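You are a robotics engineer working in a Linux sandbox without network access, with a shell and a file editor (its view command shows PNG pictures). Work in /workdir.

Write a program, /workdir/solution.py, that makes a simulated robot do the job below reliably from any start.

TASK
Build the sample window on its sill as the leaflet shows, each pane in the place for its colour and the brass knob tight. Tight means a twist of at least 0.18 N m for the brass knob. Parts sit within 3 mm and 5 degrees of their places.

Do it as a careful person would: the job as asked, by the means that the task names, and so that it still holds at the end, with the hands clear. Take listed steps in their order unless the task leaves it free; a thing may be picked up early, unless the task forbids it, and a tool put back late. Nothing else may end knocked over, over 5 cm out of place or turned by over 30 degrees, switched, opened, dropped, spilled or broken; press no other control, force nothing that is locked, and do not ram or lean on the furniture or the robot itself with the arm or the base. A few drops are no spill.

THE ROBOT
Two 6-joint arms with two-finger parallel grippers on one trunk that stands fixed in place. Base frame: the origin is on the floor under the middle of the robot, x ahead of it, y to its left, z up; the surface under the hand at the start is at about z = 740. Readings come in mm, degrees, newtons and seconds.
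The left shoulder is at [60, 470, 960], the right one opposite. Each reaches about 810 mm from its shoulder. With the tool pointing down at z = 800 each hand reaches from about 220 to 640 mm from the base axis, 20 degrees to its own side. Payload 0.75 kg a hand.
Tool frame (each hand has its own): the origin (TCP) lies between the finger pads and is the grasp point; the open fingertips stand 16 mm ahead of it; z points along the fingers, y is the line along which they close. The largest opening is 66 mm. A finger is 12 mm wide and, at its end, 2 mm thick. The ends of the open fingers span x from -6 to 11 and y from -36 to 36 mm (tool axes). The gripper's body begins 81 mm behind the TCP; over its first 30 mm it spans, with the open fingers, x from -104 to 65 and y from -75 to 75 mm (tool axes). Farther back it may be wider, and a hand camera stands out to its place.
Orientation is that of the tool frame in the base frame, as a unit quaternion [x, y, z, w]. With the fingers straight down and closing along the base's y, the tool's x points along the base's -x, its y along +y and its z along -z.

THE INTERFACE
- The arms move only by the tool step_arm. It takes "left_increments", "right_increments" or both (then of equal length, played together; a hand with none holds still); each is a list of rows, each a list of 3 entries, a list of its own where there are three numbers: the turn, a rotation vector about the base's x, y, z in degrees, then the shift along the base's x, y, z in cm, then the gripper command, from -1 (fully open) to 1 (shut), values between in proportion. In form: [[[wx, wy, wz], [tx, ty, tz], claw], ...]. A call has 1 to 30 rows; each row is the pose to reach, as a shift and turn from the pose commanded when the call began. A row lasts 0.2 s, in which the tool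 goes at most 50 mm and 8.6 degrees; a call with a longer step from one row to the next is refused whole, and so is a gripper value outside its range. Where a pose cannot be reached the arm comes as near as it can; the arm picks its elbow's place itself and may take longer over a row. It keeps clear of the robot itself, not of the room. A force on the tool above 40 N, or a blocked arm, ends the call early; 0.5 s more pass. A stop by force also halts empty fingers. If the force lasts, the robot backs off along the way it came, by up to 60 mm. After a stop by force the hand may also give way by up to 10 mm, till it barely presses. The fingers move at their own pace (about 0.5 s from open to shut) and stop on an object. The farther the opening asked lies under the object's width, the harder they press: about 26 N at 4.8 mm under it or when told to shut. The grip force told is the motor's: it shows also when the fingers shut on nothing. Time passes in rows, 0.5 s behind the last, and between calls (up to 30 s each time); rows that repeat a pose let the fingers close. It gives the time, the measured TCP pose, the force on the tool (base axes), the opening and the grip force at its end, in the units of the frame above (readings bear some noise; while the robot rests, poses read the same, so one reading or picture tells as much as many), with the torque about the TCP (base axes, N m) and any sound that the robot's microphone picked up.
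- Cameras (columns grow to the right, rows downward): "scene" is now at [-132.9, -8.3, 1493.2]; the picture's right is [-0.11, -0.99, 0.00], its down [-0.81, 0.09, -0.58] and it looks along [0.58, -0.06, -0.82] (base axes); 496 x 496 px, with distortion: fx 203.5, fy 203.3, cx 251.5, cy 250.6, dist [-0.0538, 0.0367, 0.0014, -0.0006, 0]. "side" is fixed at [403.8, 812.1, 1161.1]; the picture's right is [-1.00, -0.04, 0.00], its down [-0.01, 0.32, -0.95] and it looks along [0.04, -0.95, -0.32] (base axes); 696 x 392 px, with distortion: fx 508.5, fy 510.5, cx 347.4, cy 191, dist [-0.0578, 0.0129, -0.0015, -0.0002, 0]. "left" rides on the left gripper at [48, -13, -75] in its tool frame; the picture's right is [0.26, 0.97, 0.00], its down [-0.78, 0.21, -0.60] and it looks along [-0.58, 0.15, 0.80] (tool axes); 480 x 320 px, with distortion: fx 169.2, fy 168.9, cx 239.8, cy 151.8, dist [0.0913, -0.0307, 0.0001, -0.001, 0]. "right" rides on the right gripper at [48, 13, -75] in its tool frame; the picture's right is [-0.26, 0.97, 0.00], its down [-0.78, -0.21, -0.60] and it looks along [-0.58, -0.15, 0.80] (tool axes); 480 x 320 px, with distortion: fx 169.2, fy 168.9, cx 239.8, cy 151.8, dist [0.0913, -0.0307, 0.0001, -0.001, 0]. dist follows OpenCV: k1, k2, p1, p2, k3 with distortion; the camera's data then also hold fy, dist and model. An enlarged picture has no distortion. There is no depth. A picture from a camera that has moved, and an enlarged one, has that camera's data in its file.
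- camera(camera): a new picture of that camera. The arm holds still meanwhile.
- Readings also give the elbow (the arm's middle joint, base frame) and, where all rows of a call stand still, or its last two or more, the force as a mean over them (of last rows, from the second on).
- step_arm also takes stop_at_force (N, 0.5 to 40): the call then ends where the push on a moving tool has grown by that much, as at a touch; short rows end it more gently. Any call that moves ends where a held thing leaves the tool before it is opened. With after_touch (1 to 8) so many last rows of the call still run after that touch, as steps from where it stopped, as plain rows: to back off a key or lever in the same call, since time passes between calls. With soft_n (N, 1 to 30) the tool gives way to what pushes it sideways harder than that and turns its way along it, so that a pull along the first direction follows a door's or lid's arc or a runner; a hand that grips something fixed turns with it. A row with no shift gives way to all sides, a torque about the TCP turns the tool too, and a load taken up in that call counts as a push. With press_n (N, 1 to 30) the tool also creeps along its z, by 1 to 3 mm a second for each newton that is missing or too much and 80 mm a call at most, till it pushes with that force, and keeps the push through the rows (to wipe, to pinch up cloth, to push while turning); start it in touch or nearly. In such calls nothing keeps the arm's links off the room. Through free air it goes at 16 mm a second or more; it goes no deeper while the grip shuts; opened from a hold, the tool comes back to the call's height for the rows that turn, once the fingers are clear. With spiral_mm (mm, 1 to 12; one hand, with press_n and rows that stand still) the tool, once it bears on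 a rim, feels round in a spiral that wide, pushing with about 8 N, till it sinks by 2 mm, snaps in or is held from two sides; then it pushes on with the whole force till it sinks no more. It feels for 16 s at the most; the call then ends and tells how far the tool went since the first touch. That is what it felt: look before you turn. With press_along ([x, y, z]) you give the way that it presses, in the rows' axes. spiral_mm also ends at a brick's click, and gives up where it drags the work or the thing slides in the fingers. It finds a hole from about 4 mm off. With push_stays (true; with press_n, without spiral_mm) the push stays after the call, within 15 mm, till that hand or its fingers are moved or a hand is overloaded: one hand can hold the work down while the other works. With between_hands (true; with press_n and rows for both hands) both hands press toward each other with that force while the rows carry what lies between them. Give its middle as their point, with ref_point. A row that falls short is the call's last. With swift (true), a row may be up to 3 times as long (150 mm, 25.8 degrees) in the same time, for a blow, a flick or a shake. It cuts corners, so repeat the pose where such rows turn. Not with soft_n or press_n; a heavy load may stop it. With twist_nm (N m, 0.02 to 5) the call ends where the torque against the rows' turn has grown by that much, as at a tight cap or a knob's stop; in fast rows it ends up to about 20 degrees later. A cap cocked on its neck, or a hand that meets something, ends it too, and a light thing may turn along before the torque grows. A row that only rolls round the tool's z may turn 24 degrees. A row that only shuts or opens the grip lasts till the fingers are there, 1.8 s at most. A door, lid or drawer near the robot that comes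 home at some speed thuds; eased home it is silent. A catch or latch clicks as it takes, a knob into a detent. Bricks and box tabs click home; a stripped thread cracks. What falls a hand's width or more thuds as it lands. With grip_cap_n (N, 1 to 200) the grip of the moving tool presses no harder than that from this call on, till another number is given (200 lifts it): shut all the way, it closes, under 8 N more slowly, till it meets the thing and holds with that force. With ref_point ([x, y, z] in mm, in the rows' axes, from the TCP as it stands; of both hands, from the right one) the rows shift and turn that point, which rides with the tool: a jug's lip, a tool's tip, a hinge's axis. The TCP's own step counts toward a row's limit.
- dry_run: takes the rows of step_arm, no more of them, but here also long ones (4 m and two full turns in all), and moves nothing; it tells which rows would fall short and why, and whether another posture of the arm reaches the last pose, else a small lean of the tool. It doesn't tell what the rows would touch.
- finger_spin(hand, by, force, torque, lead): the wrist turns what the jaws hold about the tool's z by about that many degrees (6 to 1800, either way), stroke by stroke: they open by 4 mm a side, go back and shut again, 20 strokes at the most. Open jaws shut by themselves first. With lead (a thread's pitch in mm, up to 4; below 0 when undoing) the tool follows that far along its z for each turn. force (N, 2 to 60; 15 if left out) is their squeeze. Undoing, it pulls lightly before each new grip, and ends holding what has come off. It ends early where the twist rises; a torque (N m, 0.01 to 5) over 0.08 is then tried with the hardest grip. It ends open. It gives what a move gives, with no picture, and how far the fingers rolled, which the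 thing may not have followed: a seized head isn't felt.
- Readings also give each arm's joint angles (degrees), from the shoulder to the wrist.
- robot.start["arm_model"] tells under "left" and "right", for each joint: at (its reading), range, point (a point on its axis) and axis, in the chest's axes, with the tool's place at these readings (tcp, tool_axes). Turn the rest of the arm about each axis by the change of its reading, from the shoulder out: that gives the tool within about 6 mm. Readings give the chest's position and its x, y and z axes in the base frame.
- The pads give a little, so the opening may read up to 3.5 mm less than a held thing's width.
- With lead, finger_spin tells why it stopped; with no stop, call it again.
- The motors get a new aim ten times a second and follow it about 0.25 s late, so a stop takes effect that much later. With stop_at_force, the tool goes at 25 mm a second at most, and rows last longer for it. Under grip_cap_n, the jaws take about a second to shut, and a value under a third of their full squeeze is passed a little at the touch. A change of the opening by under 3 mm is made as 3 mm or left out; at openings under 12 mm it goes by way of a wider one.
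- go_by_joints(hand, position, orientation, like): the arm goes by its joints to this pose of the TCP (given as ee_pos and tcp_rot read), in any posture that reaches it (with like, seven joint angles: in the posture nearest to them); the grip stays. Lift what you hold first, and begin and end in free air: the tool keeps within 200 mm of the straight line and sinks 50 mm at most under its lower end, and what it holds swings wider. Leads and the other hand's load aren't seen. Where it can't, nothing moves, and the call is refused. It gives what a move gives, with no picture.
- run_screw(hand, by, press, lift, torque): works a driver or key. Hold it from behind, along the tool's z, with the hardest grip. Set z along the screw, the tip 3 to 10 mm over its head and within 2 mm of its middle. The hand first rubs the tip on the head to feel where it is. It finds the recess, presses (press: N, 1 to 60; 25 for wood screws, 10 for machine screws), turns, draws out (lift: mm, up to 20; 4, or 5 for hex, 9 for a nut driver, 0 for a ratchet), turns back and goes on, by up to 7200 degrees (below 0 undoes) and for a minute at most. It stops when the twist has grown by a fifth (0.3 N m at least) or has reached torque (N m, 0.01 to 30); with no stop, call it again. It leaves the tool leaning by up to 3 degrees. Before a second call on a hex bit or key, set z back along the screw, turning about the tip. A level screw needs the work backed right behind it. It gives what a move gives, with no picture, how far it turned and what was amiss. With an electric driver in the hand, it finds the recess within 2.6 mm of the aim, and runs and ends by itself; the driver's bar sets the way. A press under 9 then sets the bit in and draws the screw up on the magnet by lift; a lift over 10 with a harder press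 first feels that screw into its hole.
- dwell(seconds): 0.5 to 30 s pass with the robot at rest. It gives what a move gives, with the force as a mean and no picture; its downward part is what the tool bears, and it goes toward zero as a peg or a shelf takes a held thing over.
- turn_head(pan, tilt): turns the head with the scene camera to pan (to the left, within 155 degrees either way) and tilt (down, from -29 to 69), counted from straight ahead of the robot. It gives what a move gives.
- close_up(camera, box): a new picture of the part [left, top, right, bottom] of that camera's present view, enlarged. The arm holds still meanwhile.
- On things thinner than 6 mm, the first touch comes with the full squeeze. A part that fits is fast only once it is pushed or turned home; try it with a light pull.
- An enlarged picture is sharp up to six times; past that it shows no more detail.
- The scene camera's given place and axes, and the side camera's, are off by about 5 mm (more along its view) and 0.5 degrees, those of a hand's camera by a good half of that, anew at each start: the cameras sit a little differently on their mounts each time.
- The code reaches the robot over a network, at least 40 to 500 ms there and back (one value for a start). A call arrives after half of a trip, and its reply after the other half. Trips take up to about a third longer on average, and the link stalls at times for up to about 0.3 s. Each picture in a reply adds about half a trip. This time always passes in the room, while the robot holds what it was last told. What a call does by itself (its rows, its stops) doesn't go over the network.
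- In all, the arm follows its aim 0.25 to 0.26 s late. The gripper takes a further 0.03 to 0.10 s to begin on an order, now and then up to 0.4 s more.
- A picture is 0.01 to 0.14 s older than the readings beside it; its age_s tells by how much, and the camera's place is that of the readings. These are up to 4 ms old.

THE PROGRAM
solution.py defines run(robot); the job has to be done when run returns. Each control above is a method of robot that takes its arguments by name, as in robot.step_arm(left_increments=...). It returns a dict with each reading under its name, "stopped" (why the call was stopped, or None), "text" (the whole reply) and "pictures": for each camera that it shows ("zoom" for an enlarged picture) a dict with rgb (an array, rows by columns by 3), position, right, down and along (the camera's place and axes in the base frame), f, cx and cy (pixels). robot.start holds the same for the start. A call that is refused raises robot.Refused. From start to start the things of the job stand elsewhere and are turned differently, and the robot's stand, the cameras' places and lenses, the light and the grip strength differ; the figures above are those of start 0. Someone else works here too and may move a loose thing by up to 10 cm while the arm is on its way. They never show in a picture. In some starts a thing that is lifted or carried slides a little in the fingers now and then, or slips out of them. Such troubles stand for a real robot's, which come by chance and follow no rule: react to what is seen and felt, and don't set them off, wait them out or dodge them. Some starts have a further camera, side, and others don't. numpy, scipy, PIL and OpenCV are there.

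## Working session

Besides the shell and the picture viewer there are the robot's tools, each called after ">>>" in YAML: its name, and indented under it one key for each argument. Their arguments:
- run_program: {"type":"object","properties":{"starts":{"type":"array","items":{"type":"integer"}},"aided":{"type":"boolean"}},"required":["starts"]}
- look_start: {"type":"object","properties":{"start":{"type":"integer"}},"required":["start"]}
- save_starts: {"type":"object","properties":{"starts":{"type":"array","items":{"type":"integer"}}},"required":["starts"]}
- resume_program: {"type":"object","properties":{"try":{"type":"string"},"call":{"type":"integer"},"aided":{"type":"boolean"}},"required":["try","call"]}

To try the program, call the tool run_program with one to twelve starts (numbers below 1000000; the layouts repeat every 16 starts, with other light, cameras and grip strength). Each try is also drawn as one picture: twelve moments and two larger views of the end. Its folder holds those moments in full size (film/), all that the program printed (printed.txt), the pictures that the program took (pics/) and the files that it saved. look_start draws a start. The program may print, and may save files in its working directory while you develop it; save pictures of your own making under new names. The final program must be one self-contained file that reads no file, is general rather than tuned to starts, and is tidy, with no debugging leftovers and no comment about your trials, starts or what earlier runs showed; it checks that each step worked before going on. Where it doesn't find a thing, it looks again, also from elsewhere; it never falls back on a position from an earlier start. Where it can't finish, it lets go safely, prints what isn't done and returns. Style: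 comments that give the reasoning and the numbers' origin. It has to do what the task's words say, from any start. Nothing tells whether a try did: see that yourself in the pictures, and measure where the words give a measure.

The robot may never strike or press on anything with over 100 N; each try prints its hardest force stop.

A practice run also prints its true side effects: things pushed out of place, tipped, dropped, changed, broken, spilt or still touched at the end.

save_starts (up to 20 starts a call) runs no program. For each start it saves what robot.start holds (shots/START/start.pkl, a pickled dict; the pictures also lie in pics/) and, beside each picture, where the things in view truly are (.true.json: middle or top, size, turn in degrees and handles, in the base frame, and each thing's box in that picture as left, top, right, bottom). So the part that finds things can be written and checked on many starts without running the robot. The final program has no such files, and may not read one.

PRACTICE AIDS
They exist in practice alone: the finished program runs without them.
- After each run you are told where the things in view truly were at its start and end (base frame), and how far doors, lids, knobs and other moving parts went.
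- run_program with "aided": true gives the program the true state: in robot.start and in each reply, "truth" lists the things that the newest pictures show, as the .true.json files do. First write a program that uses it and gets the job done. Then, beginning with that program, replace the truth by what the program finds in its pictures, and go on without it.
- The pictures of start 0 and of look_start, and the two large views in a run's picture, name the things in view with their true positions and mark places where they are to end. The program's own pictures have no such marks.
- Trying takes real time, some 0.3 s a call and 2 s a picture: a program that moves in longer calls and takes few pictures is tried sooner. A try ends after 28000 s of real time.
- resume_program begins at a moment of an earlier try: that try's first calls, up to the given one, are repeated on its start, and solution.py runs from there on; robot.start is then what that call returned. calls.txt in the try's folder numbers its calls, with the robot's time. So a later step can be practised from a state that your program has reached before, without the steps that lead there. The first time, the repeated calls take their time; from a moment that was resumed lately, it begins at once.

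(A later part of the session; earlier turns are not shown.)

```bash
cd /workdir && cat src/e_rig.py src/h_job.py
```

```text
# ---------------------------------------------------------------- moving and looking

# Each joint stops this far short of its aim (dry friction), and gravity holds it this far off;
# both were read from slow sweeps. The sag is learnt further from every free move.
FRICTION = np.radians([.17, 1.25, .38, .22, .3, .1])
SAG = np.radians([0, -1.4, -.4, 0, 0, 0])
# Every row that moves lands off by chance, by this much (standard deviation of repeated moves).
SCATTER = spread(.4, .1)
FULL_OPENING = 66


class Setback(Exception):
    """A step did not work out; the job looks again and takes it anew."""


def between(a, b, share):
    """The pose that share of the way from a to b."""
    return a @ nudge(gap(a, b) * share)


class Rig:
    """The robot's controls, in terms of true poses."""

    def __init__(self, robot):
        self.robot, self.world = robot, World()
        self.aim, self.sag = {}, {hand: SAG.copy() for hand in SIDES}
        self.claw = {hand: -1. for hand in SIDES}
        self.lenses = robot.start['pictures']
        self.read(robot.start)
        for hand in SIDES:
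            self.aim[hand] = self.world.joints[hand]
            self.world.mount[hand] = inv(forward(hand, self.aim[hand])) @ camera_pose(self.lenses[hand])
        self.world.scene_camera = camera_pose(self.lenses['scene'])

    def read(self, reply):
        self.reply = reply
        for hand in SIDES:
            axes = Rotation.from_quat(reply[hand + '_tcp_rot']).as_matrix()
            self.take_pose(hand, frame(reply[hand + '_ee_pos'], axes))
            self.world.opening[hand] = reply[hand + '_grip_width']

    def take_pose(self, hand, pose):
        q = inverse(hand, pose)
        if q is not None:
            self.world.moved(hand, q)

    def play(self, hand, aims, **options):
        """Sends joint aims as rows. False if the robot cut them short."""
        steps = [self.aim[hand]]
        for aim in aims:
            step = gap(forward(hand, steps[-1]), forward(hand, aim))
            count = int(max(norm(step[:3]) / 45, norm(step[3:]) / (7.5 * DEG))) + 1
            steps += list(np.linspace(steps[-1], aim, count + 1)[1:])
        for first in range(1, len(steps), 30):
            start, rows = forward(hand, self.aim[hand]), []
            for aim in steps[first:first + 30]:
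                pose = forward(hand, aim)
                swing = Rotation.from_matrix(pose[:3, :3] @ start[:3, :3].T).as_rotvec(degrees=True)
                rows.append([swing.tolist(), ((pose - start)[:3, 3] / 10).tolist(), self.claw[hand]])
            self.read(self.robot.step_arm(**{hand + '_increments': rows}, **options))
            self.aim[hand] = aim
            if self.reply['stopped'] or 'now the measured' in self.reply['text']:
                self.aim[hand] = self.world.joints[hand]
                return False
        return True

    def glide(self, hand, path, free=True, **options):
        """Follows joint readings, each aim leading by its friction; ends with no joint strained."""
        aims, last, drive = [], self.world.joints[hand], np.zeros(6)
        for q in path:
            drive = np.clip(drive + (q - last) / (.08 * DEG), -1, 1)
            aims.append(q + self.sag[hand] + FRICTION * drive)
            last = q
        done = self.play(hand, aims + aims[-1:] * 2 + [last + self.sag[hand]], **options)
        if done and free:
            self.sag[hand] += .5 * (np.abs(drive) > .9) * np.clip(last - self.world.joints[hand], -DEG, DEG)
        return done

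    def travel(self, hand, corners):
        """Goes through joint readings at up to 30 mm and 6 degrees a row, easing in and out."""
        path = []
        for a, b in zip([self.world.joints[hand]] + corners, corners):
            poses = [forward(hand, q) for q in np.linspace(a, b, 9)]
            steps = np.array([gap(p, q) for p, q in zip(poses, poses[1:])])
            count = int(8 * max(norm(steps[:, :3], 1).max() / 30, norm(steps[:, 3:], 1).max() / (6 * DEG))) + 2
            t = np.arange(1, count + 1) / count
            path += list(a + (b - a) * (t - np.sin(2 * np.pi * t) / (4 * np.pi))[:, None])
        if not self.glide(hand, path):
            raise Setback(f'the {hand} arm was stopped on its way')

    def slide(self, hand, target, step=8, free=True, start=None, **options):
        """Moves the tool along a straight line to a true pose, step mm a row."""
        start = self.world.pose(hand) if start is None else start
        way = gap(start, target)
        count = int(max(norm(way[:3]) / step, norm(way[3:]) / (step * .4 * DEG))) + 1
        path = [self.world.readings_for(hand, between(start, target, k / count)) for k in range(1, count + 1)]
        if min(map(joint_room, path)) < -2 * DEG:
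            raise Setback(f'the {hand} arm cannot reach there')
        return self.glide(hand, path, free, **options)

    def reach(self, hand, target, points, tolerance, step=5):
        """Slides to a pose, and corrects until points of the tool are within tolerance of theirs."""
        for attempt in range(8):
            self.slide(hand, target, step)
            miss = apply(self.world.pose(hand), points) - apply(target, points)
            print('     reach', miss.ravel())
            if norm(miss * (1, 1, .6), 1).max() < tolerance * (1 + attempt / 8):
                return

    def swoop(self, hand, target, trim, tips):
        """Rises, then comes down on a pose so that every joint slides in the last row.

        A row's scatter is a few tenths of a mm only if all joints follow it; with some of them
        stuck it grows to 2 mm. trim: what earlier swoops fell short by. Gives this one's share.
        """
        q, pose = self.world.readings_for(hand, target), target
        scatter = norm([self.world.readings_for(hand, pose @ nudge(d)) - q for d in np.diag(SCATTER)], 0)
        down = q - self.world.readings_for(hand, raised(pose, 1))
        way = np.where(down + scatter * (0, .1, .1, 0, 0, 0) > 0, 1, -1)
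        for height in range(4, 20):
            stroke = way * np.maximum(4 * scatter, np.abs(down) * height)
            if (apply(forward(hand, q - stroke), tips) - apply(forward(hand, q), tips))[:, 2].min() > 3:
                break
        aim, slack = q + self.sag[hand] + FRICTION * way + trim, 2 * FRICTION * way
        top = aim - slack - 1.6 * stroke
        self.play(hand, [top, top, top + slack * (0, .5, 0, 0, 0, 0), top + slack * (.5, .9, .5, .5, .5, .5),
                         aim - stroke, aim, aim])
        self.feel(hand)
        return q - self.world.joints[hand]

    def dip(self, hand, depth):
        """One row straight down from a swoop's end, whose joints have no slack left to take up."""
        q = self.world.joints[hand]
        aim = self.aim[hand] + self.world.readings_for(hand, raised(self.world.pose(hand), -depth)) - q
        self.play(hand, [aim, aim])

    def grip(self, hand, opening, rows=4, **options):
        self.claw[hand] = float(np.clip(1 - 2 * opening / FULL_OPENING, -1, 1))
        self.play(hand, [self.aim[hand]] * rows, **options)

    def jump(self, hand, pose):
        """Goes by joints to a pose as read; after that the commanded pose is known exactly."""
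        q, sign = inverse(hand, pose), -SIDES[hand]
        like = np.insert(np.degrees(q) * [sign, 1, 1, sign, 1, sign], 2, 0)
        self.read(self.robot.go_by_joints(hand=hand, position=pose[:3, 3].tolist(), like=like.tolist(),
                                          orientation=Rotation.from_matrix(pose[:3, :3]).as_quat().tolist()))
        self.aim[hand] = q

    def pixels(self, camera, points):
        """Where points fall in the camera's own, distorted picture, and which of them it shows."""
        lens = self.lenses[camera]
        seen = apply(inv(self.world.camera(camera)[0]), points)
        flat = seen[:, :2] / np.maximum(seen[:, 2:], 1)
        r2 = np.minimum((flat ** 2).sum(1, keepdims=True), 2.5)
        k1, k2 = lens.get('dist', (0, 0))[:2]
        pixels = flat * (1 + k1 * r2 + k2 * r2 ** 2) * lens['f'] + [lens['cx'], lens['cy']]
        return pixels, (seen[:, 2] > 10) & (pixels > 0).all(1) & (pixels < lens['rgb'].shape[1::-1]).all(1)

    def shoot(self, camera, points=None, margin=0):
        """A close-up of some points and margin mm round them (None if out of view), or of all."""
        size = np.array(self.lenses[camera]['rgb'].shape[1::-1])
        low, high = np.zeros(2), size
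        if points is not None:
            shifts = np.vstack([np.zeros(3), np.eye(3), -np.eye(3)]) * margin
            pixels, shown = self.pixels(camera, (np.reshape(points, (-1, 1, 3)) + shifts).reshape(-1, 3))
            if not shown.any():
                return None
            low, high = pixels[shown].min(0), pixels[shown].max(0)
        span = size * np.clip(((high - low) / size).max(), 1 / 6, 1)  # sharp up to six times
        corner = np.clip((low + high - span) / 2, 0, size - span)
        reply = self.robot.close_up(camera=camera, box=np.round(np.r_[corner, corner + span]).astype(int).tolist())
        picture = dict(reply['pictures']['zoom'], camera=camera)
        if camera in SIDES:
            self.take_pose(camera, camera_pose(picture) @ inv(self.world.mount[camera]))
        return dict(picture, joints=dict(self.world.joints), opening=dict(self.world.opening))

    def feel(self, hand):
        """Reads the hand's pose from a picture, which gives it with less noise than a move does."""
        self.shoot(hand)

    def look(self, *views, names=None):
        """Takes close-ups, each given as shoot's arguments, and fits the estimate to them."""
        pictures = [p for p in (self.shoot(*view) for view in views) if p]
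        return self.world.absorb(pictures, names) if pictures else {}


# ---------------------------------------------------------------- the job

def corners_of(world, name):
    return apply(world.pose(name), np.vstack([s.corners for s in SHAPES[PARTS[name]]]))


class Job:
    """Takes the leaflet's steps, looking before and after each."""

    def __init__(self, robot):
        self.robot, self.rig = robot, Rig(robot)
        self.world = self.rig.world
        self.planner = Planner(self.world)

    def wake(self):
        """Lifts both arms off the table, parks them out of the head's view and aims the head."""
        for hand in SIDES:
            low = 1090 - self.world.pose(hand)[2, 3]
            self.rig.play(hand, [self.rig.aim[hand] - np.eye(6)[1] * np.clip(low / 400, 0, 20 * DEG)])
        for hand in SIDES:
            self.rig.jump(hand, PARKED[hand])
        self.rig.read(self.robot.turn_head(pan=0, tilt=48))
        self.world.scene_camera = camera_pose(self.robot.camera(camera='scene')['pictures']['scene'])

    def go(self, hand, pose):
        corners = self.planner.path(hand, pose)
        if corners is None:
            raise Setback(f'the {hand} arm has no free way')
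        self.rig.travel(hand, corners)

    def park(self, hand):
        if norm(gap(self.world.pose(hand), PARKED[hand])[:3]) > 40:
            self.go(hand, PARKED[hand])

    def watch(self, hand, name, points=None):
        """Looks at a part with the head and a hand; close on some points if they are given."""
        whole = corners_of(self.world, name)
        views = [('scene', whole, 30), (hand,), (hand, whole if points is None else points, 20)]
        return self.rig.look(*views)

    def clasp(self, hand, name, grip):
        """From the way in: moves onto the part and shuts the fingers on it."""
        rig, world = self.rig, self.world
        for back, tolerance in ((22, 4), (0, 1.5)):
            self.watch(hand, name, apply(world.pose(name) @ grip.pose, [(0, y, PAD) for y in pm(grip.width)]))
            rig.reach(hand, backed(world.pose(name) @ grip.pose, back), [(0, 0, PAD)], tolerance)
        rig.grip(hand, 0, 6)
        print('   width', world.opening[hand], 'off', gap(world.pose(name) @ grip.pose, world.pose(hand)) / spread(1, 1))
        if abs(world.opening[hand] - grip.width + 1) > 3:
            raise Setback(f'the {name} is not between the fingers')

    def squared(self, hand, name, grip):
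        """The pads centre and square the part; along them it keeps the place that it had."""
        world = self.world
        off = gap(grip.pose, inv(world.pose(name)) @ world.pose(hand)) * (1, 0, 1, 0, 1, 0)
        world.put(name, hand, inv(grip.pose @ nudge(off)), spread(.05, .05))
        world.loosen(name, spread((1.5, .3, 1.5), (.5, 2, .5)), inv(world.relative[name]) @ frame((0, 0, PAD)))

    def pick(self, hand, name, grip):
        rig, world = self.rig, self.world
        rig.grip(hand, grip.width + 2 * LEEWAY, 3)
        self.go(hand, backed(world.pose(name) @ grip.pose, BACK))
        self.clasp(hand, name, grip)
        self.squared(hand, name, grip)
        rig.slide(hand, raised(world.pose(hand), 45), 4)
        self.watch(hand, name)

    def hand_over(self, giver, name, pose, grip):
        rig, world, taker = self.rig, self.world, OTHER[giver]
        self.go(giver, pose @ inv(world.relative[name]))
        world.loosen(name, spread(1, 1), inv(world.relative[name]))
        self.watch(giver, name)
        rig.grip(taker, grip.width + 2 * LEEWAY, 3)
        self.go(taker, backed(world.pose(name) @ grip.pose, BACK))
        self.clasp(taker, name, grip)
        rig.grip(giver, world.opening[giver] + 2 * LET_GO + 1, 4)
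        self.squared(taker, name, grip)
        rig.slide(giver, backed(world.pose(giver), BACK), 6)
        self.park(giver)
        self.watch(taker, name)

    def seat(self, hand, name, seat, fall):
        rig, world = self.rig, self.world

        def tool(height):
            return raised(world.pose('sill') @ seat.relative, height) @ inv(world.relative[name])

        def off():
            """The leading points against the mouths of their guides, in the sill's axes."""
            sill = world.pose('sill')
            return (apply(inv(sill) @ world.pose(name), seat.leading)
                    - apply(raised(seat.relative, seat.entry), seat.leading))

        def look(slip=.2):
            world.loosen(name, spread(slip, slip), inv(world.relative[name]) @ frame((0, 0, PAD)))
            mouths = apply(raised(world.pose('sill') @ seat.relative, seat.entry), seat.leading)
            rig.look(('scene', corners_of(world, 'sill'), 0), ('scene', mouths, 50), (hand,), (hand, mouths, 25))
            print('      seen', off().ravel(), 'tilt', gap(world.pose('sill') @ seat.relative, world.pose(name))[3:] / DEG,
                  'hand', gap(inv(held), inv(world.relative[name])) / spread(1, 1), rig.reply[hand + '_contact_force'])

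        held = world.relative[name]
        self.go(hand, tool(seat.entry + HOVER))
        look(1.5)
        rig.slide(hand, tool(seat.entry + 14))
        print('   q', world.joints[hand] / DEG)
        trim, swoops = np.zeros(6), 0
        for attempt in range(6):
            for k in range(10):
                height = 6 if swoops < 2 else 1.5
                swoops += 1
                trim += rig.swoop(hand, tool(seat.entry + height), trim, apply(world.relative[name], seat.leading)) / min(swoops, 6)
                print('     swoop', off().ravel())
                if height > 2:
                    look()
                elif (np.abs(off()[:, :2]) < np.array(seat.play) * (1 + k / 8)).all() and off()[:, 2].max() < 2.8:
                    break
            rig.dip(hand, off()[:, 2].mean() + 4.5)
            look(.5)
            if off()[:, 2].max() > -3.5:
                rig.dip(hand, 3)
                look(.5)
            if off()[:, 2].max() < -3.5:
                break
            rig.slide(hand, tool(seat.entry + 12), 4)
            look(1)
        else:
            raise Setback(f'the {name} does not go in')
        rig.slide(hand, tool(seat.entry - 12), 1.5, False)
        look(.5)
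        rig.slide(hand, tool(fall - 1), 3, False)
        look(.5)
        print('   let go at', off()[:, 2] + seat.entry)
        self.let_go(hand, name, 'sill', seat.relative)

    def let_go(self, hand, name, carrier, relative):
        rig, world = self.rig, self.world
        rig.grip(hand, world.opening[hand] + 2 * LET_GO + 1, 4)
        world.put(name, carrier, relative, spread((.7, .7, 2), .7))
        rig.slide(hand, backed(world.pose(hand), BACK), 6)
        self.watch(hand, name)
        print('   left', gap(world.pose(carrier) @ relative, world.pose(name)) / spread(1, 1))

    def fit(self, name, x, z):
        world = self.world
        while True:
            hand, grip, act = self.planner.route(name, seats_for(world.pose('sill'), name, x, z))
            print(name, desc(hand, grip, world.pose(name)), act[0], act[2:] if act[0] == 'seat' else '')
            self.park(OTHER[hand])
            if world.carrier[name] != hand:
                self.pick(hand, name, grip)
            if act[0] == 'seat':
                return self.seat(hand, name, *act[1:])
            self.hand_over(hand, name, *act[1:])
```

```bash
cd /workdir && cat src/g_plan.py
```

```text
# ---------------------------------------------------------------- planning

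PAD = 8       # the pads bear on a part this far ahead of the tool's origin
LEEWAY = 8    # room between each open finger and the part as the hand comes
LET_GO = 4    # the same as it leaves
BACK = 45     # length of the straight way in and out
HOVER = 38    # a part is brought this far over its guides; the stud stands 30 over the posts
PARKED = {hand: pointing((340, 450 * side, 1100), -55 * DEG * side, 30 * DEG) for hand, side in SIDES.items()}


class Grip:
    """A way to hold a part: the tool's pose in the part's frame, and the width between the pads."""

    def __init__(self, pose, width):
        self.pose, self.width = pose, width


def grips_round(points, closings):
    """Grips at these points for each (heading of the closing line, width), from all round."""
    return [Grip(backed(frame(point) @ turn('z', heading + flip) @ turn('y', np.pi - lean), PAD), width)
            for point in points for heading, width in closings for flip in (0, np.pi)
            for lean in np.radians(np.arange(-180, 180, 10))]


POST_GRIPS = grips_round([(0, 0, z) for z in (60, 85, 110, 132)], [(0, 24), (np.pi / 2, 26)])
PANE_GRIPS = grips_round([(x, 0, z) for x in (-42, -21, 0, 21, 42) for z in (-28, 0, 28)
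                          if z or abs(x) > 40], [(0, 5)])
GRIPS = {'stile': POST_GRIPS, 'mullion': POST_GRIPS, **{tint: PANE_GRIPS for tint in OPACITY},
         'bar': grips_round([(x, 0, z) for x in (-34, -17, 0, 17, 34) for z in (-4, 4)], [(0, 20)]),
         'rail': grips_round([(x, 0, z) for x in range(-100, 101, 20) for z in (-4, 4)], [(0, 28)]),
         'knob': grips_round([(0, 0, 15)], [(a * DEG, 27.4) for a in range(0, 180, 15)])}
TURNING_GRIPS = [g for g in grips_round([(0, 0, 16)], [(0, 27.4)]) if g.pose[2, 2] < -.3 and g.pose[0, 2] > -.01]


def part_boxes(name):
    """Boxes round a part in its own frame."""
    if name == 'leaflet':
        return Boxes.of([(frame((0, 0, 132)) @ turn('x', -35 * DEG), box(pm(215), pm(8), pm(165), 'white'))])
    return Boxes.of((np.eye(4), s) for s in SHAPES[PARTS[name]])


def middle_of(name):
    boxes = part_boxes(name)
    return np.average(boxes.middle, 0, boxes.half.prod(1))


class Planner:
    """Chooses grips, hand-overs and paths that are in reach and clear of everything known."""
    BODY = {hand: Boxes.of((np.eye(4), s) for s in HAND_BODY + [LENS_BOX[hand]]) for hand in SIDES}
    LINKS = {k: Boxes.of([(np.eye(4), s)]) for k, s in ARM_LINKS.items()}

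    def __init__(self, world):
        self.world, self.finger_boxes = world, {}

    def fingers(self, opening):
        opening = round(min(opening, FULL_OPENING))
        if opening not in self.finger_boxes:
            self.finger_boxes[opening] = Boxes.of(fingers(np.eye(4), opening, FINGER_BLOCKS))
        return self.finger_boxes[opening]

    def hand(self, hand, opening):
        return self.BODY[hand] + self.fingers(opening)

    def arm(self, hand, q, tip):
        """The arm's boxes at these readings; tip: the boxes that ride with the tool."""
        frames = self.world.bent_chain(hand, q)[0]
        return sum((link.at(frames[k]) for k, link in self.LINKS.items()), tip.at(frames[6]))

    def loaded(self, hand):
        """The hand as it is, with what it holds."""
        boxes, name = self.hand(hand, self.world.opening[hand]), self.world.held(hand)
        return boxes + part_boxes(name).at(self.world.relative[name]) if name else boxes

    def room(self, *without):
        """Boxes of the furniture and of the parts that no hand holds."""
        names = [n for n, carrier in self.world.carrier.items() if n not in without and carrier not in SIDES]
        return sum((part_boxes(n).at(self.world.pose(n)) for n in names),
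                   Boxes.of((pose, s) for _, pose, s in self.world.furniture))

    def strain(self, hand, poses):
        """A cost for coming near the ends of the reach at these tool poses; None beyond them."""
        if any(joint_room(inverse(hand, pose)) < 0 for pose in poses):
            return None
        least = min(joint_room(self.world.readings_for(hand, pose)) for pose in poses)
        return None if least < 4 * DEG else max(0, 1 - least / (25 * DEG)) ** 2 * 1.5

    def clear(self, hand, pose, opening, room, body=6, tips=1.5):
        """Whether the hand is clear at a pose; the fingers may come closer than the rest."""
        forearm = self.LINKS[2].at(chain(hand, inverse(hand, pose))[2])
        return ((self.BODY[hand].at(pose) + forearm).clearance(room, body) >= body
                and self.fingers(opening).at(pose).clearance(room, tips) >= tips)

    def grips(self, name):
        """The part's grips at which it is clear of the gripper's body, for each hand."""
        key = PARTS[name]
        if key not in self.finger_boxes:
            boxes = part_boxes(name)
            self.finger_boxes[key] = [(hand, g) for hand in SIDES for g in GRIPS[key]
                                      if self.BODY[hand].at(g.pose).clearance(boxes, 5) >= 5]
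        return self.finger_boxes[key]

    def burden(self, name, grip, pose):
        """A cost for a part that hangs off to one side of the pads, and for a leaning tool."""
        tool = pose @ grip.pose
        lever = apply(pose, middle_of(name)) - apply(tool, (0, 0, PAD))
        return (norm(lever[:2]) / 35) ** 2 + (np.arccos(np.clip(-tool[2, 2], -1, 1)) / (65 * DEG)) ** 2

    def pick_cost(self, name, hand, grip, pose, room):
        tool = pose @ grip.pose
        if tool[2, 2] > .1:
            return None
        ways = [tool, backed(tool, BACK / 2), backed(tool, BACK), raised(tool, 22), raised(tool, 45)]
        strain = self.strain(hand, ways)
        if strain is None or not all(self.clear(hand, p, grip.width + 2 * LEEWAY, room) for p in ways):
            return None
        return strain + self.burden(name, grip, pose)

    def place_cost(self, name, hand, grip, seat, room):
        """Cost of seating a part with this grip, and the height from which it is left to slide."""
        tool = seat.pose @ grip.pose
        if tool[2, 2] > .1 or self.strain(hand, [raised(tool, seat.entry + HOVER), raised(tool, seat.entry)]) is None:
            return None
        opening, fall = grip.width + 2 * LET_GO, None
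        for height in np.r_[np.arange(seat.entry + HOVER, seat.most_fall, -15), np.arange(seat.most_fall, 0, -3), 0]:
            pose = raised(tool, height)
            if joint_room(inverse(hand, pose)) < 6 * DEG or not self.clear(hand, pose, opening, room, 5):
                break
            fall = height
        if fall is None or fall > seat.most_fall:
            return None
        ways = [backed(raised(tool, fall), d) for d in (0, BACK / 2, BACK)]
        strain = self.strain(hand, ways + [raised(tool, seat.entry + HOVER)])
        if strain is None or not all(self.clear(hand, p, opening, room, 5) for p in ways):
            return None
        camera = inv(raised(tool, seat.entry) @ self.world.mount[hand])
        seen = apply(camera, apply(raised(seat.pose, seat.entry), seat.leading))
        hidden = np.mean((np.abs(seen[:, :2]) > seen[:, 2:] * (1.3, .85)).any(1))
        return strain + 2 * self.burden(name, grip, seat.pose) + hidden + fall / 20 + seat.cost, fall

    def picks(self, name, pose, among=None):
        room = self.room(name)
        costs = ((self.pick_cost(name, hand, g, pose, room), hand, g) for hand, g in among or self.grips(name))
        return sorted((c for c in costs if c[0] is not None), key=lambda c: c[0])

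    def places(self, name, seats, among=None):
        room = self.room(name)
        costs = ((self.place_cost(name, hand, g, seat, room), hand, g, seat)
                 for hand, g in among or self.grips(name) for seat in seats)
        return sorted(((c[0], hand, g, seat, c[1]) for c, hand, g, seat in costs if c), key=lambda c: c[0])

    def meeting(self, name, giver, given, taken):
        """A pose in the air at which the other hand can take the part over, or None."""
        taker = OTHER[giver]
        giving, taking = self.hand(giver, given.width + 2 * LET_GO), self.hand(taker, taken.width + 2 * LEEWAY)
        for out, back in ((0, 0), (0, BACK / 2), (BACK / 2, 0), (0, BACK), (BACK, 0)):
            if giving.at(backed(given.pose, out)).clearance(taking.at(backed(taken.pose, back)), 12) < 12:
                return None
        room, options = self.room(name), []
        centre = frame(-middle_of(name))
        for place, heading in itertools.product(((330, 0, 1000), (400, 0, 1020), (300, 70, 1000), (300, -70, 1000)),
                                                np.radians(np.arange(0, 360, 20))):
            pose = frame(place) @ turn('z', heading) @ centre
            tools = [(hand, backed(pose @ g.pose, d)) for hand, g in ((giver, given), (taker, taken)) for d in (0, BACK)]
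            least = min(joint_room(inverse(hand, tool)) for hand, tool in tools)
            if least > 10 * DEG:
                options.append((least, pose, tools))
        for _, pose, tools in sorted(options, key=lambda o: -o[0])[:8]:
            arms = [self.arm(hand, inverse(hand, tool), self.BODY[hand]) for hand, tool in tools[::2]]
            if (arms[0].clearance(arms[1], 20) >= 20 and part_boxes(name).at(pose).clearance(room, 15) >= 15
                    and all(self.clear(hand, tool, FULL_OPENING, room, 15, 15) for hand, tool in tools)):
                return pose
        return None

    def resting_places(self, name):
        """Free upright poses on the table, those in both arms' best reach first."""
        room, boxes = self.room(name, 'table'), part_boxes(name)
        height = TABLE - (boxes.middle - boxes.half)[:, 2].min()
        spots = sorted(itertools.product(range(250, 500, 35), range(-280, 281, 40)),
                       key=lambda p: np.hypot(p[0] - 300, p[1]))
        for (x, y), heading in itertools.product(spots, np.radians(np.arange(0, 360, 30))):
            pose = frame((x, y, height)) @ turn('z', heading)
            if boxes.at(raised(pose, 3)).clearance(room, 2) >= 2:
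                yield pose

    def route(self, name, seats):
        """How a part gets to its seat: the first hand and grip, and what that hand then does."""
        world, places = self.world, self.places(name, seats)
        holder = world.carrier[name] if world.carrier[name] in SIDES else None
        if holder:
            grip = Grip(inv(world.relative[name]), world.opening[holder] + 1)
            starts, direct = [(0, holder, grip)], self.places(name, seats, [(holder, grip)])
        else:
            starts, direct = self.picks(name, world.pose(name)), places
        first = {(hand, id(g)): cost for cost, hand, g in starts}
        best = min(((first[hand, id(g)] + cost, hand, g, ('seat', seat, fall))
                    for cost, hand, g, seat, fall in direct if (hand, id(g)) in first),
                   key=lambda r: r[0], default=(np.inf, None, None, None))
        # A hand-over counts as much as a slide of 40 mm, a detour over the table a little more.
        if name != 'knob':
            pairs = sorted(((a[0] + b[0] + 2, a, b) for a in starts for b in places[:150] if a[1] != b[1]),
                           key=lambda p: p[0])
            for cost, (_, hand, given), (_, _, taken, _, _) in pairs[:4000]:
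                if cost >= best[0]:
                    break
                pose = self.meeting(name, hand, given, taken)
                if pose is not None:
                    best = cost, hand, given, ('pass', pose, taken)
        if PARTS[name] in ('bar', 'rail', 'knob') and starts and places and starts[0][0] + places[0][0] + 3 < best[0]:
            room = self.room(name)
            for pose in itertools.islice(self.resting_places(name), 600):
                put = next((s for s in starts[:12] if self.pick_cost(name, *s[1:], pose, room) is not None), None)
                get = put and next((p for p in places[:12] if self.pick_cost(name, *p[1:3], pose, room) is not None), None)
                if get:
                    if put[0] + get[0] + 3 < best[0]:
                        best = put[0] + get[0] + 3, put[1], put[2], ('rest', pose)
                    break
        return best[1:] if best[1] else None

    def strokes(self, knob, among=None):
        """Ways to turn the knob on its stud, the widest first: hand, grip, first and last heading.

        The stud is mostly out of reach from straight above, so the leaning tool swings round it.
        """
        room, found, headings = self.room('knob'), [], np.radians(np.arange(360, -365, -5))
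        upright = frame(knob[:3, 3])
        for hand, grip in among or [(hand, g) for hand in SIDES for g in TURNING_GRIPS]:
            run, last = [], None
            for heading in headings:
                tool = upright @ turn('z', heading) @ grip.pose
                q = inverse(hand, tool)
                fine = (joint_room(q) > 8 * DEG and q[2] > 36 * DEG and joint_room(inverse(hand, raised(tool, 45))) > 4 * DEG
                        and self.clear(hand, tool, grip.width + 2 * LEEWAY, room, 6, 3))
                if not fine or run and np.abs(q - last).max() > 20 * DEG:
                    if len(run) > 4:
                        found.append((hand, grip, run[0], run[-1]))
                    run = []
                if fine:
                    run, last = run + [heading], q
        return sorted(found, key=lambda s: s[3] - s[2])

    def path(self, hand, target):
        """Joint readings through which the hand gets to a pose with its load, or None."""
        world, other = self.world, OTHER[hand]
        start, goal, tip = world.joints[hand], world.readings_for(hand, target), self.loaded(hand)
        if joint_room(goal) < 0:
            return None
        room = self.room() + self.arm(other, world.joints[other], self.loaded(other))
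        ends = [(world.pose(hand)[:3, 3], self.arm(hand, start, tip).clearance(room)),
                (target[:3, 3], self.arm(hand, goal, tip).clearance(room))]

        def free(a, b):
            # Soft joints stray up to 15 mm on the way; near an end, its own room must do.
            for q in np.linspace(a, b, int(np.abs(b - a).max() / (1.5 * DEG)) + 3)[1:]:
                place = forward(hand, q)[:3, 3]
                needed = min(18, *(clear - 1 + max(0, norm(place - end) - 20) / 6 for end, clear in ends))
                if self.arm(hand, q, tip).clearance(room, needed) < needed:
                    return False
            return True

        def aside(q, scale):
            pose = forward(hand, q)
            shift = scale * (world.rng.normal(size=3) * 50 + (-20, 20 * SIDES[hand], 70))
            return inverse(hand, frame(shift) @ backed(pose, scale * world.rng.uniform(0, 60)))

        if free(start, goal):
            return [goal]
        for scale in np.linspace(.3, 2.5, 120):
            a, b = aside(start, scale), aside(goal, scale)
            if min(joint_room(a), joint_room(b)) > 3 * DEG and free(start, a) and free(goal, b) and free(a, b):
                return [b, goal] if free(start, b) else [a, goal] if free(a, goal) else [a, b, goal]
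        return None


class Seat:
    """A place in the window: its pose, and how a part goes down into it.

    entry: height over the place at which the part meets its guides; leading: the points that
    meet them; most_fall: greatest height from which the guides bring it home by themselves.
    """

    def __init__(self, sill, relative, entry, leading, play, most_fall=0, cost=0):
        self.relative, self.pose, self.play = relative, sill @ relative, play
        self.entry, self.leading, self.most_fall, self.cost = entry, np.array(leading, float), most_fall, cost


# Heights over the sill's top, stacked from its groove's floor, 72 mm panes and the bar's web.
LOWER_PANE = 32
BAR = LOWER_PANE + 36 + 4.5
UPPER_PANE = BAR + 4.5 + 36
LEFT_BAY, RIGHT_BAY = -PITCH / 2, PITCH / 2


def seats_for(sill, name, x, z):
    """The seats at this place in the sill's frame, one for each way round that the part fits."""
    kind, place = PARTS[name], frame((x, 0, z))
    both = place, place @ turn('z', np.pi)
    if kind == 'stile':
        return [Seat(sill, both[x > 0], TENON, [(0, 0, -TENON)], (.8, .8))]
    if kind == 'mullion':
        return [Seat(sill, p, TENON, [(0, 0, -TENON)], (.8, .8)) for p in both]
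    if kind == 'rail':
        return [Seat(sill, p, STUD, [(k * PITCH, 0, -9) for k in (-1, 0, 1)], (.6, .6)) for p in both]
    if kind == 'knob':
        return [Seat(sill, place @ turn('z', a * DEG), STUD - 18, [(0, 0, 0)], (.6, .6)) for a in (0,)]
    half, guided = (8, 20) if kind == 'bar' else (36, 40)
    entry = POST - z + half
    return [Seat(sill, p, entry, [(-55, 0, -half), (55, 0, -half)], (.8, .5), entry - guided) for p in both]


# The leaflet's steps 2 to 7: what goes where, left and right as the robot sees them.
STEPS = [[(['mullion'], 0, 0)],
         [(['far stile', 'near stile'], -PITCH, 0), (['near stile', 'far stile'], PITCH, 0)],
         [(['bronze'], RIGHT_BAY, LOWER_PANE), (['frosted'], LEFT_BAY, LOWER_PANE)],
         [(['first bar', 'second bar'], LEFT_BAY, BAR), (['first bar', 'second bar'], RIGHT_BAY, BAR)],
         [(['green'], RIGHT_BAY, UPPER_PANE), (['blue'], LEFT_BAY, UPPER_PANE)],
         [(['rail'], 0, POST + 9)],
         [(['knob'], 0, POST + 18)]]
```

```bash
cd /workdir && for f in dev/build.sh dev/mk.sh dev/p.sh dev/devtools.py dev/layouts.py dev/lib.py dev/looks.py dev/plantest.py dev/t_a.py dev/t_k.py dev/t_survey.py; do echo "## $f"; cat $f; done; ls runs
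```

```text
## dev/build.sh
#!/bin/bash
# usage: build.sh tail-file...
cd /workdir; cat src/[a-y]_*.py "$@" > solution.py; python3 -m py_compile solution.py && wc -l solution.py
## dev/mk.sh
#!/bin/bash
# usage: mk.sh tail upto [state.pkl]
cd /workdir; python3 - "$2" "$3" > /tmp/state.py <<'P'
import sys,zlib,base64,pickle
print('UPTO =',sys.argv[1])
if sys.argv[2]:
    b=open(sys.argv[2],'rb').read(); print('STATE =',repr(base64.b64encode(zlib.compress(b)).decode())); print('call',pickle.loads(b)['call'],file=sys.stderr)
else: print('STATE = None')
P
dev/build.sh dev/devtools.py dev/layouts.py /tmp/state.py $1
## dev/p.sh
#!/bin/bash
grep -v -e '^$' -e '  look ' runs/$1*/printed.txt | cut -c1-${2:-190}
## dev/devtools.py
# ---- development only
import pickle, copy, time, os
np.set_printoptions(precision=2, suppress=True, linewidth=200)
class Tap:
    def __init__(s, robot):
        s._r = robot; s.start = robot.start; s.Refused = robot.Refused; s.calls = []; s.n = 0
    def __getattr__(s, k):
        f = getattr(s._r, k)
        def call(**a):
            r = f(**a); s.n += 1
            s.calls.append((k, a, {x: v for x, v in r.items() if x != 'pictures'}))
            extra = [x for x in r.get('text', '').split('\n') if x and not x.startswith(('left_', 'right_', 'clock', 'chest', 'head pan', 'left joints allow', 'right joints allow'))] if k not in ('close_up', 'camera') else []
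            if extra or r.get('stopped'): print('   #%d' % s.n, k, r.get('stopped'), extra)
            return r
        return call
LOOKS = []
def overlay(world, p, scale=1):
    cam = world.camera(p['camera'], p['joints'])[0]; sc = world.scene(p)
    im = cv2.resize(p['rgb'], None, fx=scale, fy=scale, interpolation=cv2.INTER_CUBIC).copy()
    e = visible_edges(p, cam, sc, set(world.carrier) | set(SIDES))
    for u in e['pixel']: cv2.circle(im, tuple(np.round(((u + .5) * scale - .5) * 8).astype(int).tolist()), 6, (255, 0, 0), -1, cv2.LINE_AA, 3)
    return im
_absorb = World.absorb
TAP = [None]
def absorb(self, pictures, names=None):
    before = copy.deepcopy({k: v for k, v in self.__dict__.items() if k != 'furniture'}); t = time.process_time()
    out = _absorb(self, pictures, names)
    t = time.process_time() - t
    if TAP[0] is not None:
        n = len(LOOKS); LOOKS.append(dict(before=before, pictures=pictures, names=names, call=TAP[0].n, out=out))
        print('  look %d (#%d) %.1fs' % (n, TAP[0].n, t), ' '.join(p['camera'][0] for p in pictures), ', '.join('%s %d %.2f' % (k, *v) for k, v in sorted(out.items())))
        ims = [overlay(self, p) for p in pictures]; H = max(i.shape[0] for i in ims)
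        cv2.imwrite('look%03d.jpg' % n, np.hstack([np.pad(i, ((0, H - i.shape[0]), (0, 4), (0, 0))) for i in ims])[..., ::-1], [1, 88])
    return out
World.absorb = absorb
def dump(tap, extra=None):
    pickle.dump(dict(calls=tap.calls, looks=LOOKS, start=tap.start, extra=extra), open('log.pkl', 'wb'))
def at(x, y, z, yaw): return frame((x, y, z)) @ turn('z', yaw * DEG)
def from_truth(world, things):
    kind = {'window mullion': ('mullion', 768), 'frosted pane': ('frosted', 781), 'bronze pane': ('bronze', 781), 'tinted pane': ('blue', 781), 'solar pane': ('green', 781), 'head rail': ('rail', 749), 'brass knob': ('knob', 740), 'post block': ('post block', 768), 'window sill': ('sill', 770), 'pane block': ('pane block', 760)}
    stiles = ['near stile', 'far stile']; bars = ['first bar', 'second bar']
    for t in sorted(things, key=lambda t: t['centre'][0]):
        if t['name'] == 'window stile': n, z = stiles.pop(0), 768
        elif t['name'] == 'glazing bar': n, z = bars.pop(0), 748
        elif t['name'] in kind: n, z = kind[t['name']]
        else: continue
        world.put(n, None, at(*t['centre'][:2], z, t['yaw']), spread((3, 3, .5), (.2, .2, 2)))
def desc(hand,g,pose):
    T=pose@g.pose; c=apply(g.pose,(0,0,PAD))
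    return '%s w%d at(%d,%d) tilt %d az %d cam%s'%(hand[0].upper(),g.width,round(c[0]),round(c[2]),round(np.degrees(np.arccos(np.clip(-T[2,2],-1,1)))),round(np.degrees(np.arctan2(T[1,2],T[0,2]))),'up' if T[2,0]>.05 else 'dn' if T[2,0]<-.05 else '')
def which_layout(truth):
    c={t['name']:t['centre'] for t in truth}
    return min(LAY,key=lambda k:sum(norm(np.array(c[n][:2])-LAY[k][i][:2]) for i,n in enumerate(('window sill','post block','pane block')) if n in c))
def save_state(job, tap, label):
    d = dict(world={k: v for k, v in job.world.__dict__.items() if k != 'furniture'}, rig={k: v for k, v in job.rig.__dict__.items() if k not in ('robot', 'world', 'reply')},
             job={k: v for k, v in job.__dict__.items() if k not in ('robot', 'rig', 'world', 'planner')}, call=tap.n)
    d['rig']['lenses'] = {c: dict(p, rgb=np.broadcast_to(np.uint8(0), p['rgb'].shape).shape) for c, p in d['rig']['lenses'].items()}
    pickle.dump(d, open('state_%s.pkl' % label.replace(' ', '_'), 'wb')); print('== %s (call %d, %.0f s)' % (label, tap.n, job.rig.reply['clock']))
def load_state(tap, blob):
    import base64, zlib
    d = pickle.loads(zlib.decompress(base64.b64decode(blob))); job = Job.__new__(Job); rig = Rig.__new__(Rig); w = World(); w.__dict__.update(d['world'])
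    rig.__dict__.update(d['rig']); rig.lenses = {c: dict(p, rgb=np.zeros(p['rgb'], np.uint8)) for c, p in rig.lenses.items()}
    rig.robot, rig.world = tap, w; job.__dict__.update(d['job']); job.robot, job.rig, job.world, job.planner = tap, rig, w, Planner(w); tap.n = d['call']
    rig.read(tap.dwell(seconds=.5)); return job
## dev/layouts.py
# sill, post block, pane block, rail, bar, bar, knob
LAY = {
0:((525,-10),(577,264,-80),(538,-294,-88),(427,-16,-96),(359,83,-92),(336,-92,-134),(412,176)),
1:((475,-60),(419,223,-96),(529,-334,-90),(381,-78,-86),(340,367,-174),(294,-259,122),(287,2)),
2:((475,40),(476,344,-97),(443,-257,-93),(339,7,-84),(248,105,88),(247,-49,95),(307,211)),
3:((525,-60),(583,254,-60),(511,-403,-66),(418,-72,-90),(299,-149,-97),(365,-93,-94),(400,-264)),
4:((425,40),(427,298,-82),(416,-286,-89),(300,27,-93),(315,415,-7),(362,-162,180),(538,20)),
5:((525,-60),(567,198,-108),(543,-409,-123),(420,-93,-85),(386,156,-84),(346,-315,36),(359,-22)),
6:((425,90),(395,352,-72),(374,-254,-90),(311,98,-94),(229,68,78),(322,-133,23),(551,77)),
7:((475,-110),(503,176,-73),(546,-413,-72),(361,-74,92),(282,-97,-77),(582,-158,-100),(573,4)),
8:((575,-60),(487,247,-104),(609,-345,-97),(457,-20,-94),(401,106,87),(380,-116,-102),(677,-183)),
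9:((525,-110),(436,206,-103),(600,-453,-67),(410,-112,-99),(629,-88,98),(438,-549,-83),(392,-370)),
10:((425,-10),(327,303,-67),(418,-357,-83),(302,-6,-86),(581,205,-51),(272,-196,-2),(544,-69)),
11:((525,90),(406,405,-93),(585,-192.5,-80),(416,110,-98),(314,232,114),(400,-129,0),(636,255)),
12:((575,40),(661,342,-112),(591,-260,-57),(480,85,-92),(395,82,143),(397,-151,24),(393,-22)),
13:((425,40),(503,328,-93),(399,-296,-65),(312,104,94),(234,22,-116),(559,-126,40),(326,410)),
14:((425,90),(326,369,-73),(469,-211,-116),(306,116,-92),(570,310,-128),(310,-134,-87),(228,-188)),
15:((575,-10),(583,312,-74),(626,-323,-80),(464,-103,91),(387,123,-123),(402,-252,-72),(392,-44))}
def layout_poses(k):
    s,pb,nb,r,b1,b2,kn=LAY[k%16]; P={}
    P['sill']=at(*s,770,-90); P['post block']=B=at(*pb[:2],768,pb[2]); P['pane block']=N=at(*nb[:2],760,nb[2])
    P['near stile']=B@at(0,-70,0,180); P['mullion']=B; P['far stile']=B@at(0,70,0,0)
    for c,y in zip(('bronze','green','frosted','blue'),(-75,-25,25,75)): P[c]=N@at(0,y,21,0)
    P['rail']=at(*r[:2],749,r[2]); P['first bar']=at(*b1[:2],748,b1[2]); P['second bar']=at(*b2[:2],748,b2[2]); P['knob']=at(*kn,740,0)
    return P
def from_layout(world,k):
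    for n,T in layout_poses(k).items(): world.put(n,None,T,spread((3,3,.4),(.15,.15,2)))
## dev/lib.py
import glob,sys
exec(''.join(open(f).read() for f in sorted(glob.glob('/workdir/src/[a-y]_*.py'))+['/workdir/dev/devtools.py']))
from PIL import Image
def grid(ims,cols,out):
    H=max(i.shape[0] for i in ims); W=max(i.shape[1] for i in ims)
    ims=[np.pad(i,((0,H-i.shape[0]),(0,W-i.shape[1]),(0,0))) for i in ims]; ims+=[ims[0]*0]*(-len(ims)%cols)
    Image.fromarray(np.vstack([np.hstack(ims[i:i+cols]) for i in range(0,len(ims),cols)])).save(out)
## dev/looks.py
import sys,cv2,numpy as np
d=sys.argv[1]; ims=[cv2.imread('%s/look%03d.jpg'%(d,int(i))) for i in sys.argv[2:]]
W=max(i.shape[1] for i in ims)
cv2.imwrite('/tmp/a.png',np.vstack([np.pad(i,((0,2),(0,W-i.shape[1]),(0,0))) for i in ims]))
## dev/plantest.py
exec(open('/workdir/dev/lib.py').read()); exec(open('/workdir/dev/layouts.py').read())
def nominal():
    w=World()
    w.mount={'left':frame((48.3,-12.8,-74.9),Rotation.from_rotvec([-31.1565,-24.0002,72.4496],degrees=True).as_matrix()),'right':frame((48.3,12.8,-74.9),Rotation.from_rotvec([-25.6783,-33.39,100.8111],degrees=True).as_matrix())}
    for h in SIDES: w.joints[h]=inverse(h,PARKED[h]); w.opening[h]=66
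    return w
def desc(hand,g,pose):
    T=pose@g.pose; c=apply(g.pose,(0,0,PAD))
    return '%s w%d at(%d,%d) tilt %d az %d cam%s'%(hand[0].upper(),g.width,round(c[0]),round(c[2]),round(np.degrees(np.arccos(np.clip(-T[2,2],-1,1)))),round(np.degrees(np.arctan2(T[1,2],T[0,2]))),'up' if T[2,0]>.05 else 'dn' if T[2,0]<-.05 else '')
if __name__=='__main__':
  cache={}
  for k in map(int,sys.argv[1:]):
    w=nominal(); from_layout(w,k); P=Planner(w); P.finger_boxes=cache; print('layout',k,LAY[k][0]); done=set()
    w.put('leaflet',None,at(LAY[k][0][0]+270,LAY[k][0][1],740,-90),spread(1,1))
    for step in STEPS:
        for names,x,z in step:
            name=[n for n in names if n not in done][0]; done.add(name); seats=seats_for(w.pose('sill'),name,x,z); t=time.time(); out=''
            for it in range(4):
                r=P.route(name,seats)
                if r is None: out+=' NO ROUTE (%d picks, %d places)'%(len(P.picks(name,w.pose(name))),len(P.places(name,seats))); break
                hand,g,act=r
                if w.carrier[name] not in SIDES: out+=' pick '+desc(hand,g,w.pose(name))
                if act[0]=='seat': out+=' | seat '+desc(hand,g,act[1].pose)+' fall %d'%act[2]; break
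                if act[0]=='pass': out+=' | pass'; w.put(name,OTHER[hand],inv(act[2].pose),spread(1,1)); w.opening[OTHER[hand]]=act[2].width-1
                if act[0]=='rest': out+=' | rest %s'%act[1][:2,3]; w.put(name,None,act[1],spread(1,1))
            w.put(name,'sill',seats[0].relative,spread(1,1)); w.opening={h:66 for h in SIDES}
            print('  %-10s %.1fs'%(name,time.time()-t),out,flush=True)
## dev/t_a.py
import traceback
def run(robot):
    tap = Tap(robot); TAP[0] = tap
    try:
        if STATE: job = load_state(tap, STATE); w = job.world
        else:
            job = Job(tap); w = job.world
            k = which_layout(robot.start['truth']); from_layout(w, k)
            w.put('leaflet', None, at(LAY[k][0][0] + 270, LAY[k][0][1], 740, -90), spread(.01, .01))
            job.wake()
            job.rig.look(*[('scene', [(x, y + dy, z) for x, z in ((200, TABLE), (740, TABLE), (680, 950)) for dy in (-220, 220)]) for y in (380, 0, -380)])
            job.rig.look(('left',), ('right',))
        todo = [('mullion', 0, 0), ('far stile', -PITCH, 0), ('near stile', PITCH, 0), ('bronze', RIGHT_BAY, LOWER_PANE), ('frosted', LEFT_BAY, LOWER_PANE),
                ('first bar', LEFT_BAY, BAR), ('second bar', RIGHT_BAY, BAR), ('green', RIGHT_BAY, UPPER_PANE), ('blue', LEFT_BAY, UPPER_PANE), ('rail', 0, POST + 9)]
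        for name, x, z in todo[:UPTO]:
            if w.carrier[name] == 'sill': continue
            save_state(job, tap, name); job.fit(name, x, z)
        save_state(job, tap, 'end')
    except Exception: traceback.print_exc(file=__import__('sys').stdout)
    dump(tap); print('\n' * 3000)
## dev/t_k.py
import traceback
def run(robot):
    tap = Tap(robot); TAP[0] = tap
    try:
        job = load_state(tap, STATE); w = job.world; rig = job.rig; P = job.planner; name = 'knob'
        K = lambda h=0: w.pose('mullion') @ frame((0, 0, 165 + h))
        hand, grip, a, b = [s for s in P.strokes(K()) if s[0] == 'left'][0]
        def tool(h, heading): return frame(K(h)[:3, 3]) @ turn('z', heading) @ grip.pose
        def off(): return apply(inv(K()), w.pose(name)[:3, 3])
        def heading(): z = w.pose(hand)[:3, 2]; return np.arctan2(z[1], z[0]) - np.arctan2(grip.pose[1, 2], grip.pose[0, 2])
        def torques():
            r = rig.reply; M = np.array(r[hand + '_moment']); F = np.array(r[hand + '_contact_force']); fr, mo, _ = w.bent_chain(hand, w.joints[hand]); T = fr[6]
            return mo.T @ np.r_[F / 1000, M + np.cross(T[:3, 3] / 1000, F)]
        def look(slip=.3):
            w.loosen(name, spread(slip, (slip, slip, 0)), frame((0, 0, 15)))
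            w.loosen('mullion', spread(.1, .3)); w.loosen('rail', spread(.6, .1)); w.loosen('sill', spread((.3, .3, 0), (0, 0, .3)))
            m = [K(12)[:3, 3]]
            rig.look(('scene', m, 160), (hand, m, 30)); print('    seen', off(), 'sill', np.degrees(np.arctan2(w.pose('sill')[1, 0], w.pose('sill')[0, 0])).round(2))
        def again():
            rig.grip(hand, 38, 3); w.hand_to(name, 'mullion'); h = off()[2]; t = heading()
            rig.glide(hand, [w.readings_for(hand, tool(h, t)) for t in np.linspace(t, a, int((a - t) / (7 * DEG)) + 2)[1:]])
            rig.reach(hand, tool(h, a), [(0, 0, PAD)], 1.2); rig.grip(hand, 0, 4); w.put(name, 'mullion', frame((0, 0, 165 + h)), spread(.5, .1)); w.hand_to(name, hand)
        for n in range(16):
            h = off()[2] - .5
            path = [w.readings_for(hand, tool(h, t)) for t in np.linspace(a, b, int((a - b) / (3 * DEG)) + 1)[1:]]
            ok = rig.glide(hand, path, False, twist_nm=.2); print('stroke', n, ok, 'heading', heading() / DEG, torques(), rig.reply['text'].split('\n')[-1] if not ok else ''); look()
            if not ok and off()[2] < .7: break
            again()
        save_state(job, tap, 'home'); again(); h = off()[2]; aim0 = rig.aim[hand]
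        for k in range(1, 40):
            t = a - k * 2 * DEG; q = w.readings_for(hand, tool(h, t)); drive = np.sign(q - w.readings_for(hand, tool(h, t + 2 * DEG)))
            rig.play(hand, [q + rig.sag[hand] + FRICTION * drive] * 2); print('  ', k * 2, round((a - heading()) / DEG, 1), torques(), rig.reply[hand + '_moment'], rig.reply[hand + '_gripper_force'])
            if k % 10 == 0: look()
    except Exception: traceback.print_exc(file=__import__('sys').stdout)
    dump(tap); print('\n' * 3000)
## dev/t_survey.py
def run(robot):
    tap = Tap(robot); rig = Rig(tap); w = rig.world; pics = []
    for hand in SIDES:
        up = raised(forward(hand, rig.aim[hand]), max(0, 1090 - forward(hand, rig.aim[hand])[2, 3]))
        rig.play(hand, [inverse(hand, up)])
    for hand in SIDES:
        rig.jump(hand, pointing((340, 450 * SIDES[hand], 1100), -55 * DEG * SIDES[hand], 30 * DEG))
    rig.read(tap.turn_head(pan=0, tilt=48))
    p = tap.camera(camera='scene')['pictures']['scene']; w.scene_camera = camera_pose(p); pics.append(p)
    for y in (380, 0, -380):
        pics.append(rig.shoot('scene', [(x, y + dy, z) for x, z in ((200, TABLE), (740, TABLE), (680, 950)) for dy in (-220, 220)]))
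    pics.append(rig.shoot('scene', [(x, y, z) for x, z in ((650, TABLE), (850, 1010)) for y in (-300, 300)]))
    for hand in SIDES:
        pics.append(rig.shoot(hand))
        pics.append(rig.shoot(hand, apply(w.pose(hand), [(0, 45, 0), (0, -45, 0)]), 20))
        rig.grip(hand, 20)
        pics.append(rig.shoot(hand, apply(w.pose(hand), [(0, 20, 0), (0, -20, 0)]), 20))
    dump(tap, pics)
002_start0
002_start1
003_start0
004_start0
005_start0
006_start0
007_start16
007_start17
008_start18
008_start19
008_start20
008_start21
008_start22
008_start23
008_start24
009_start25
009_start26
009_start27
009_start28
009_start29
009_start30
009_start31
010_start0
011_start0
012_start0
013_start0
014_start0
015_start0
016_start0
017_start0
018_start0
019_start0
020_start0
```

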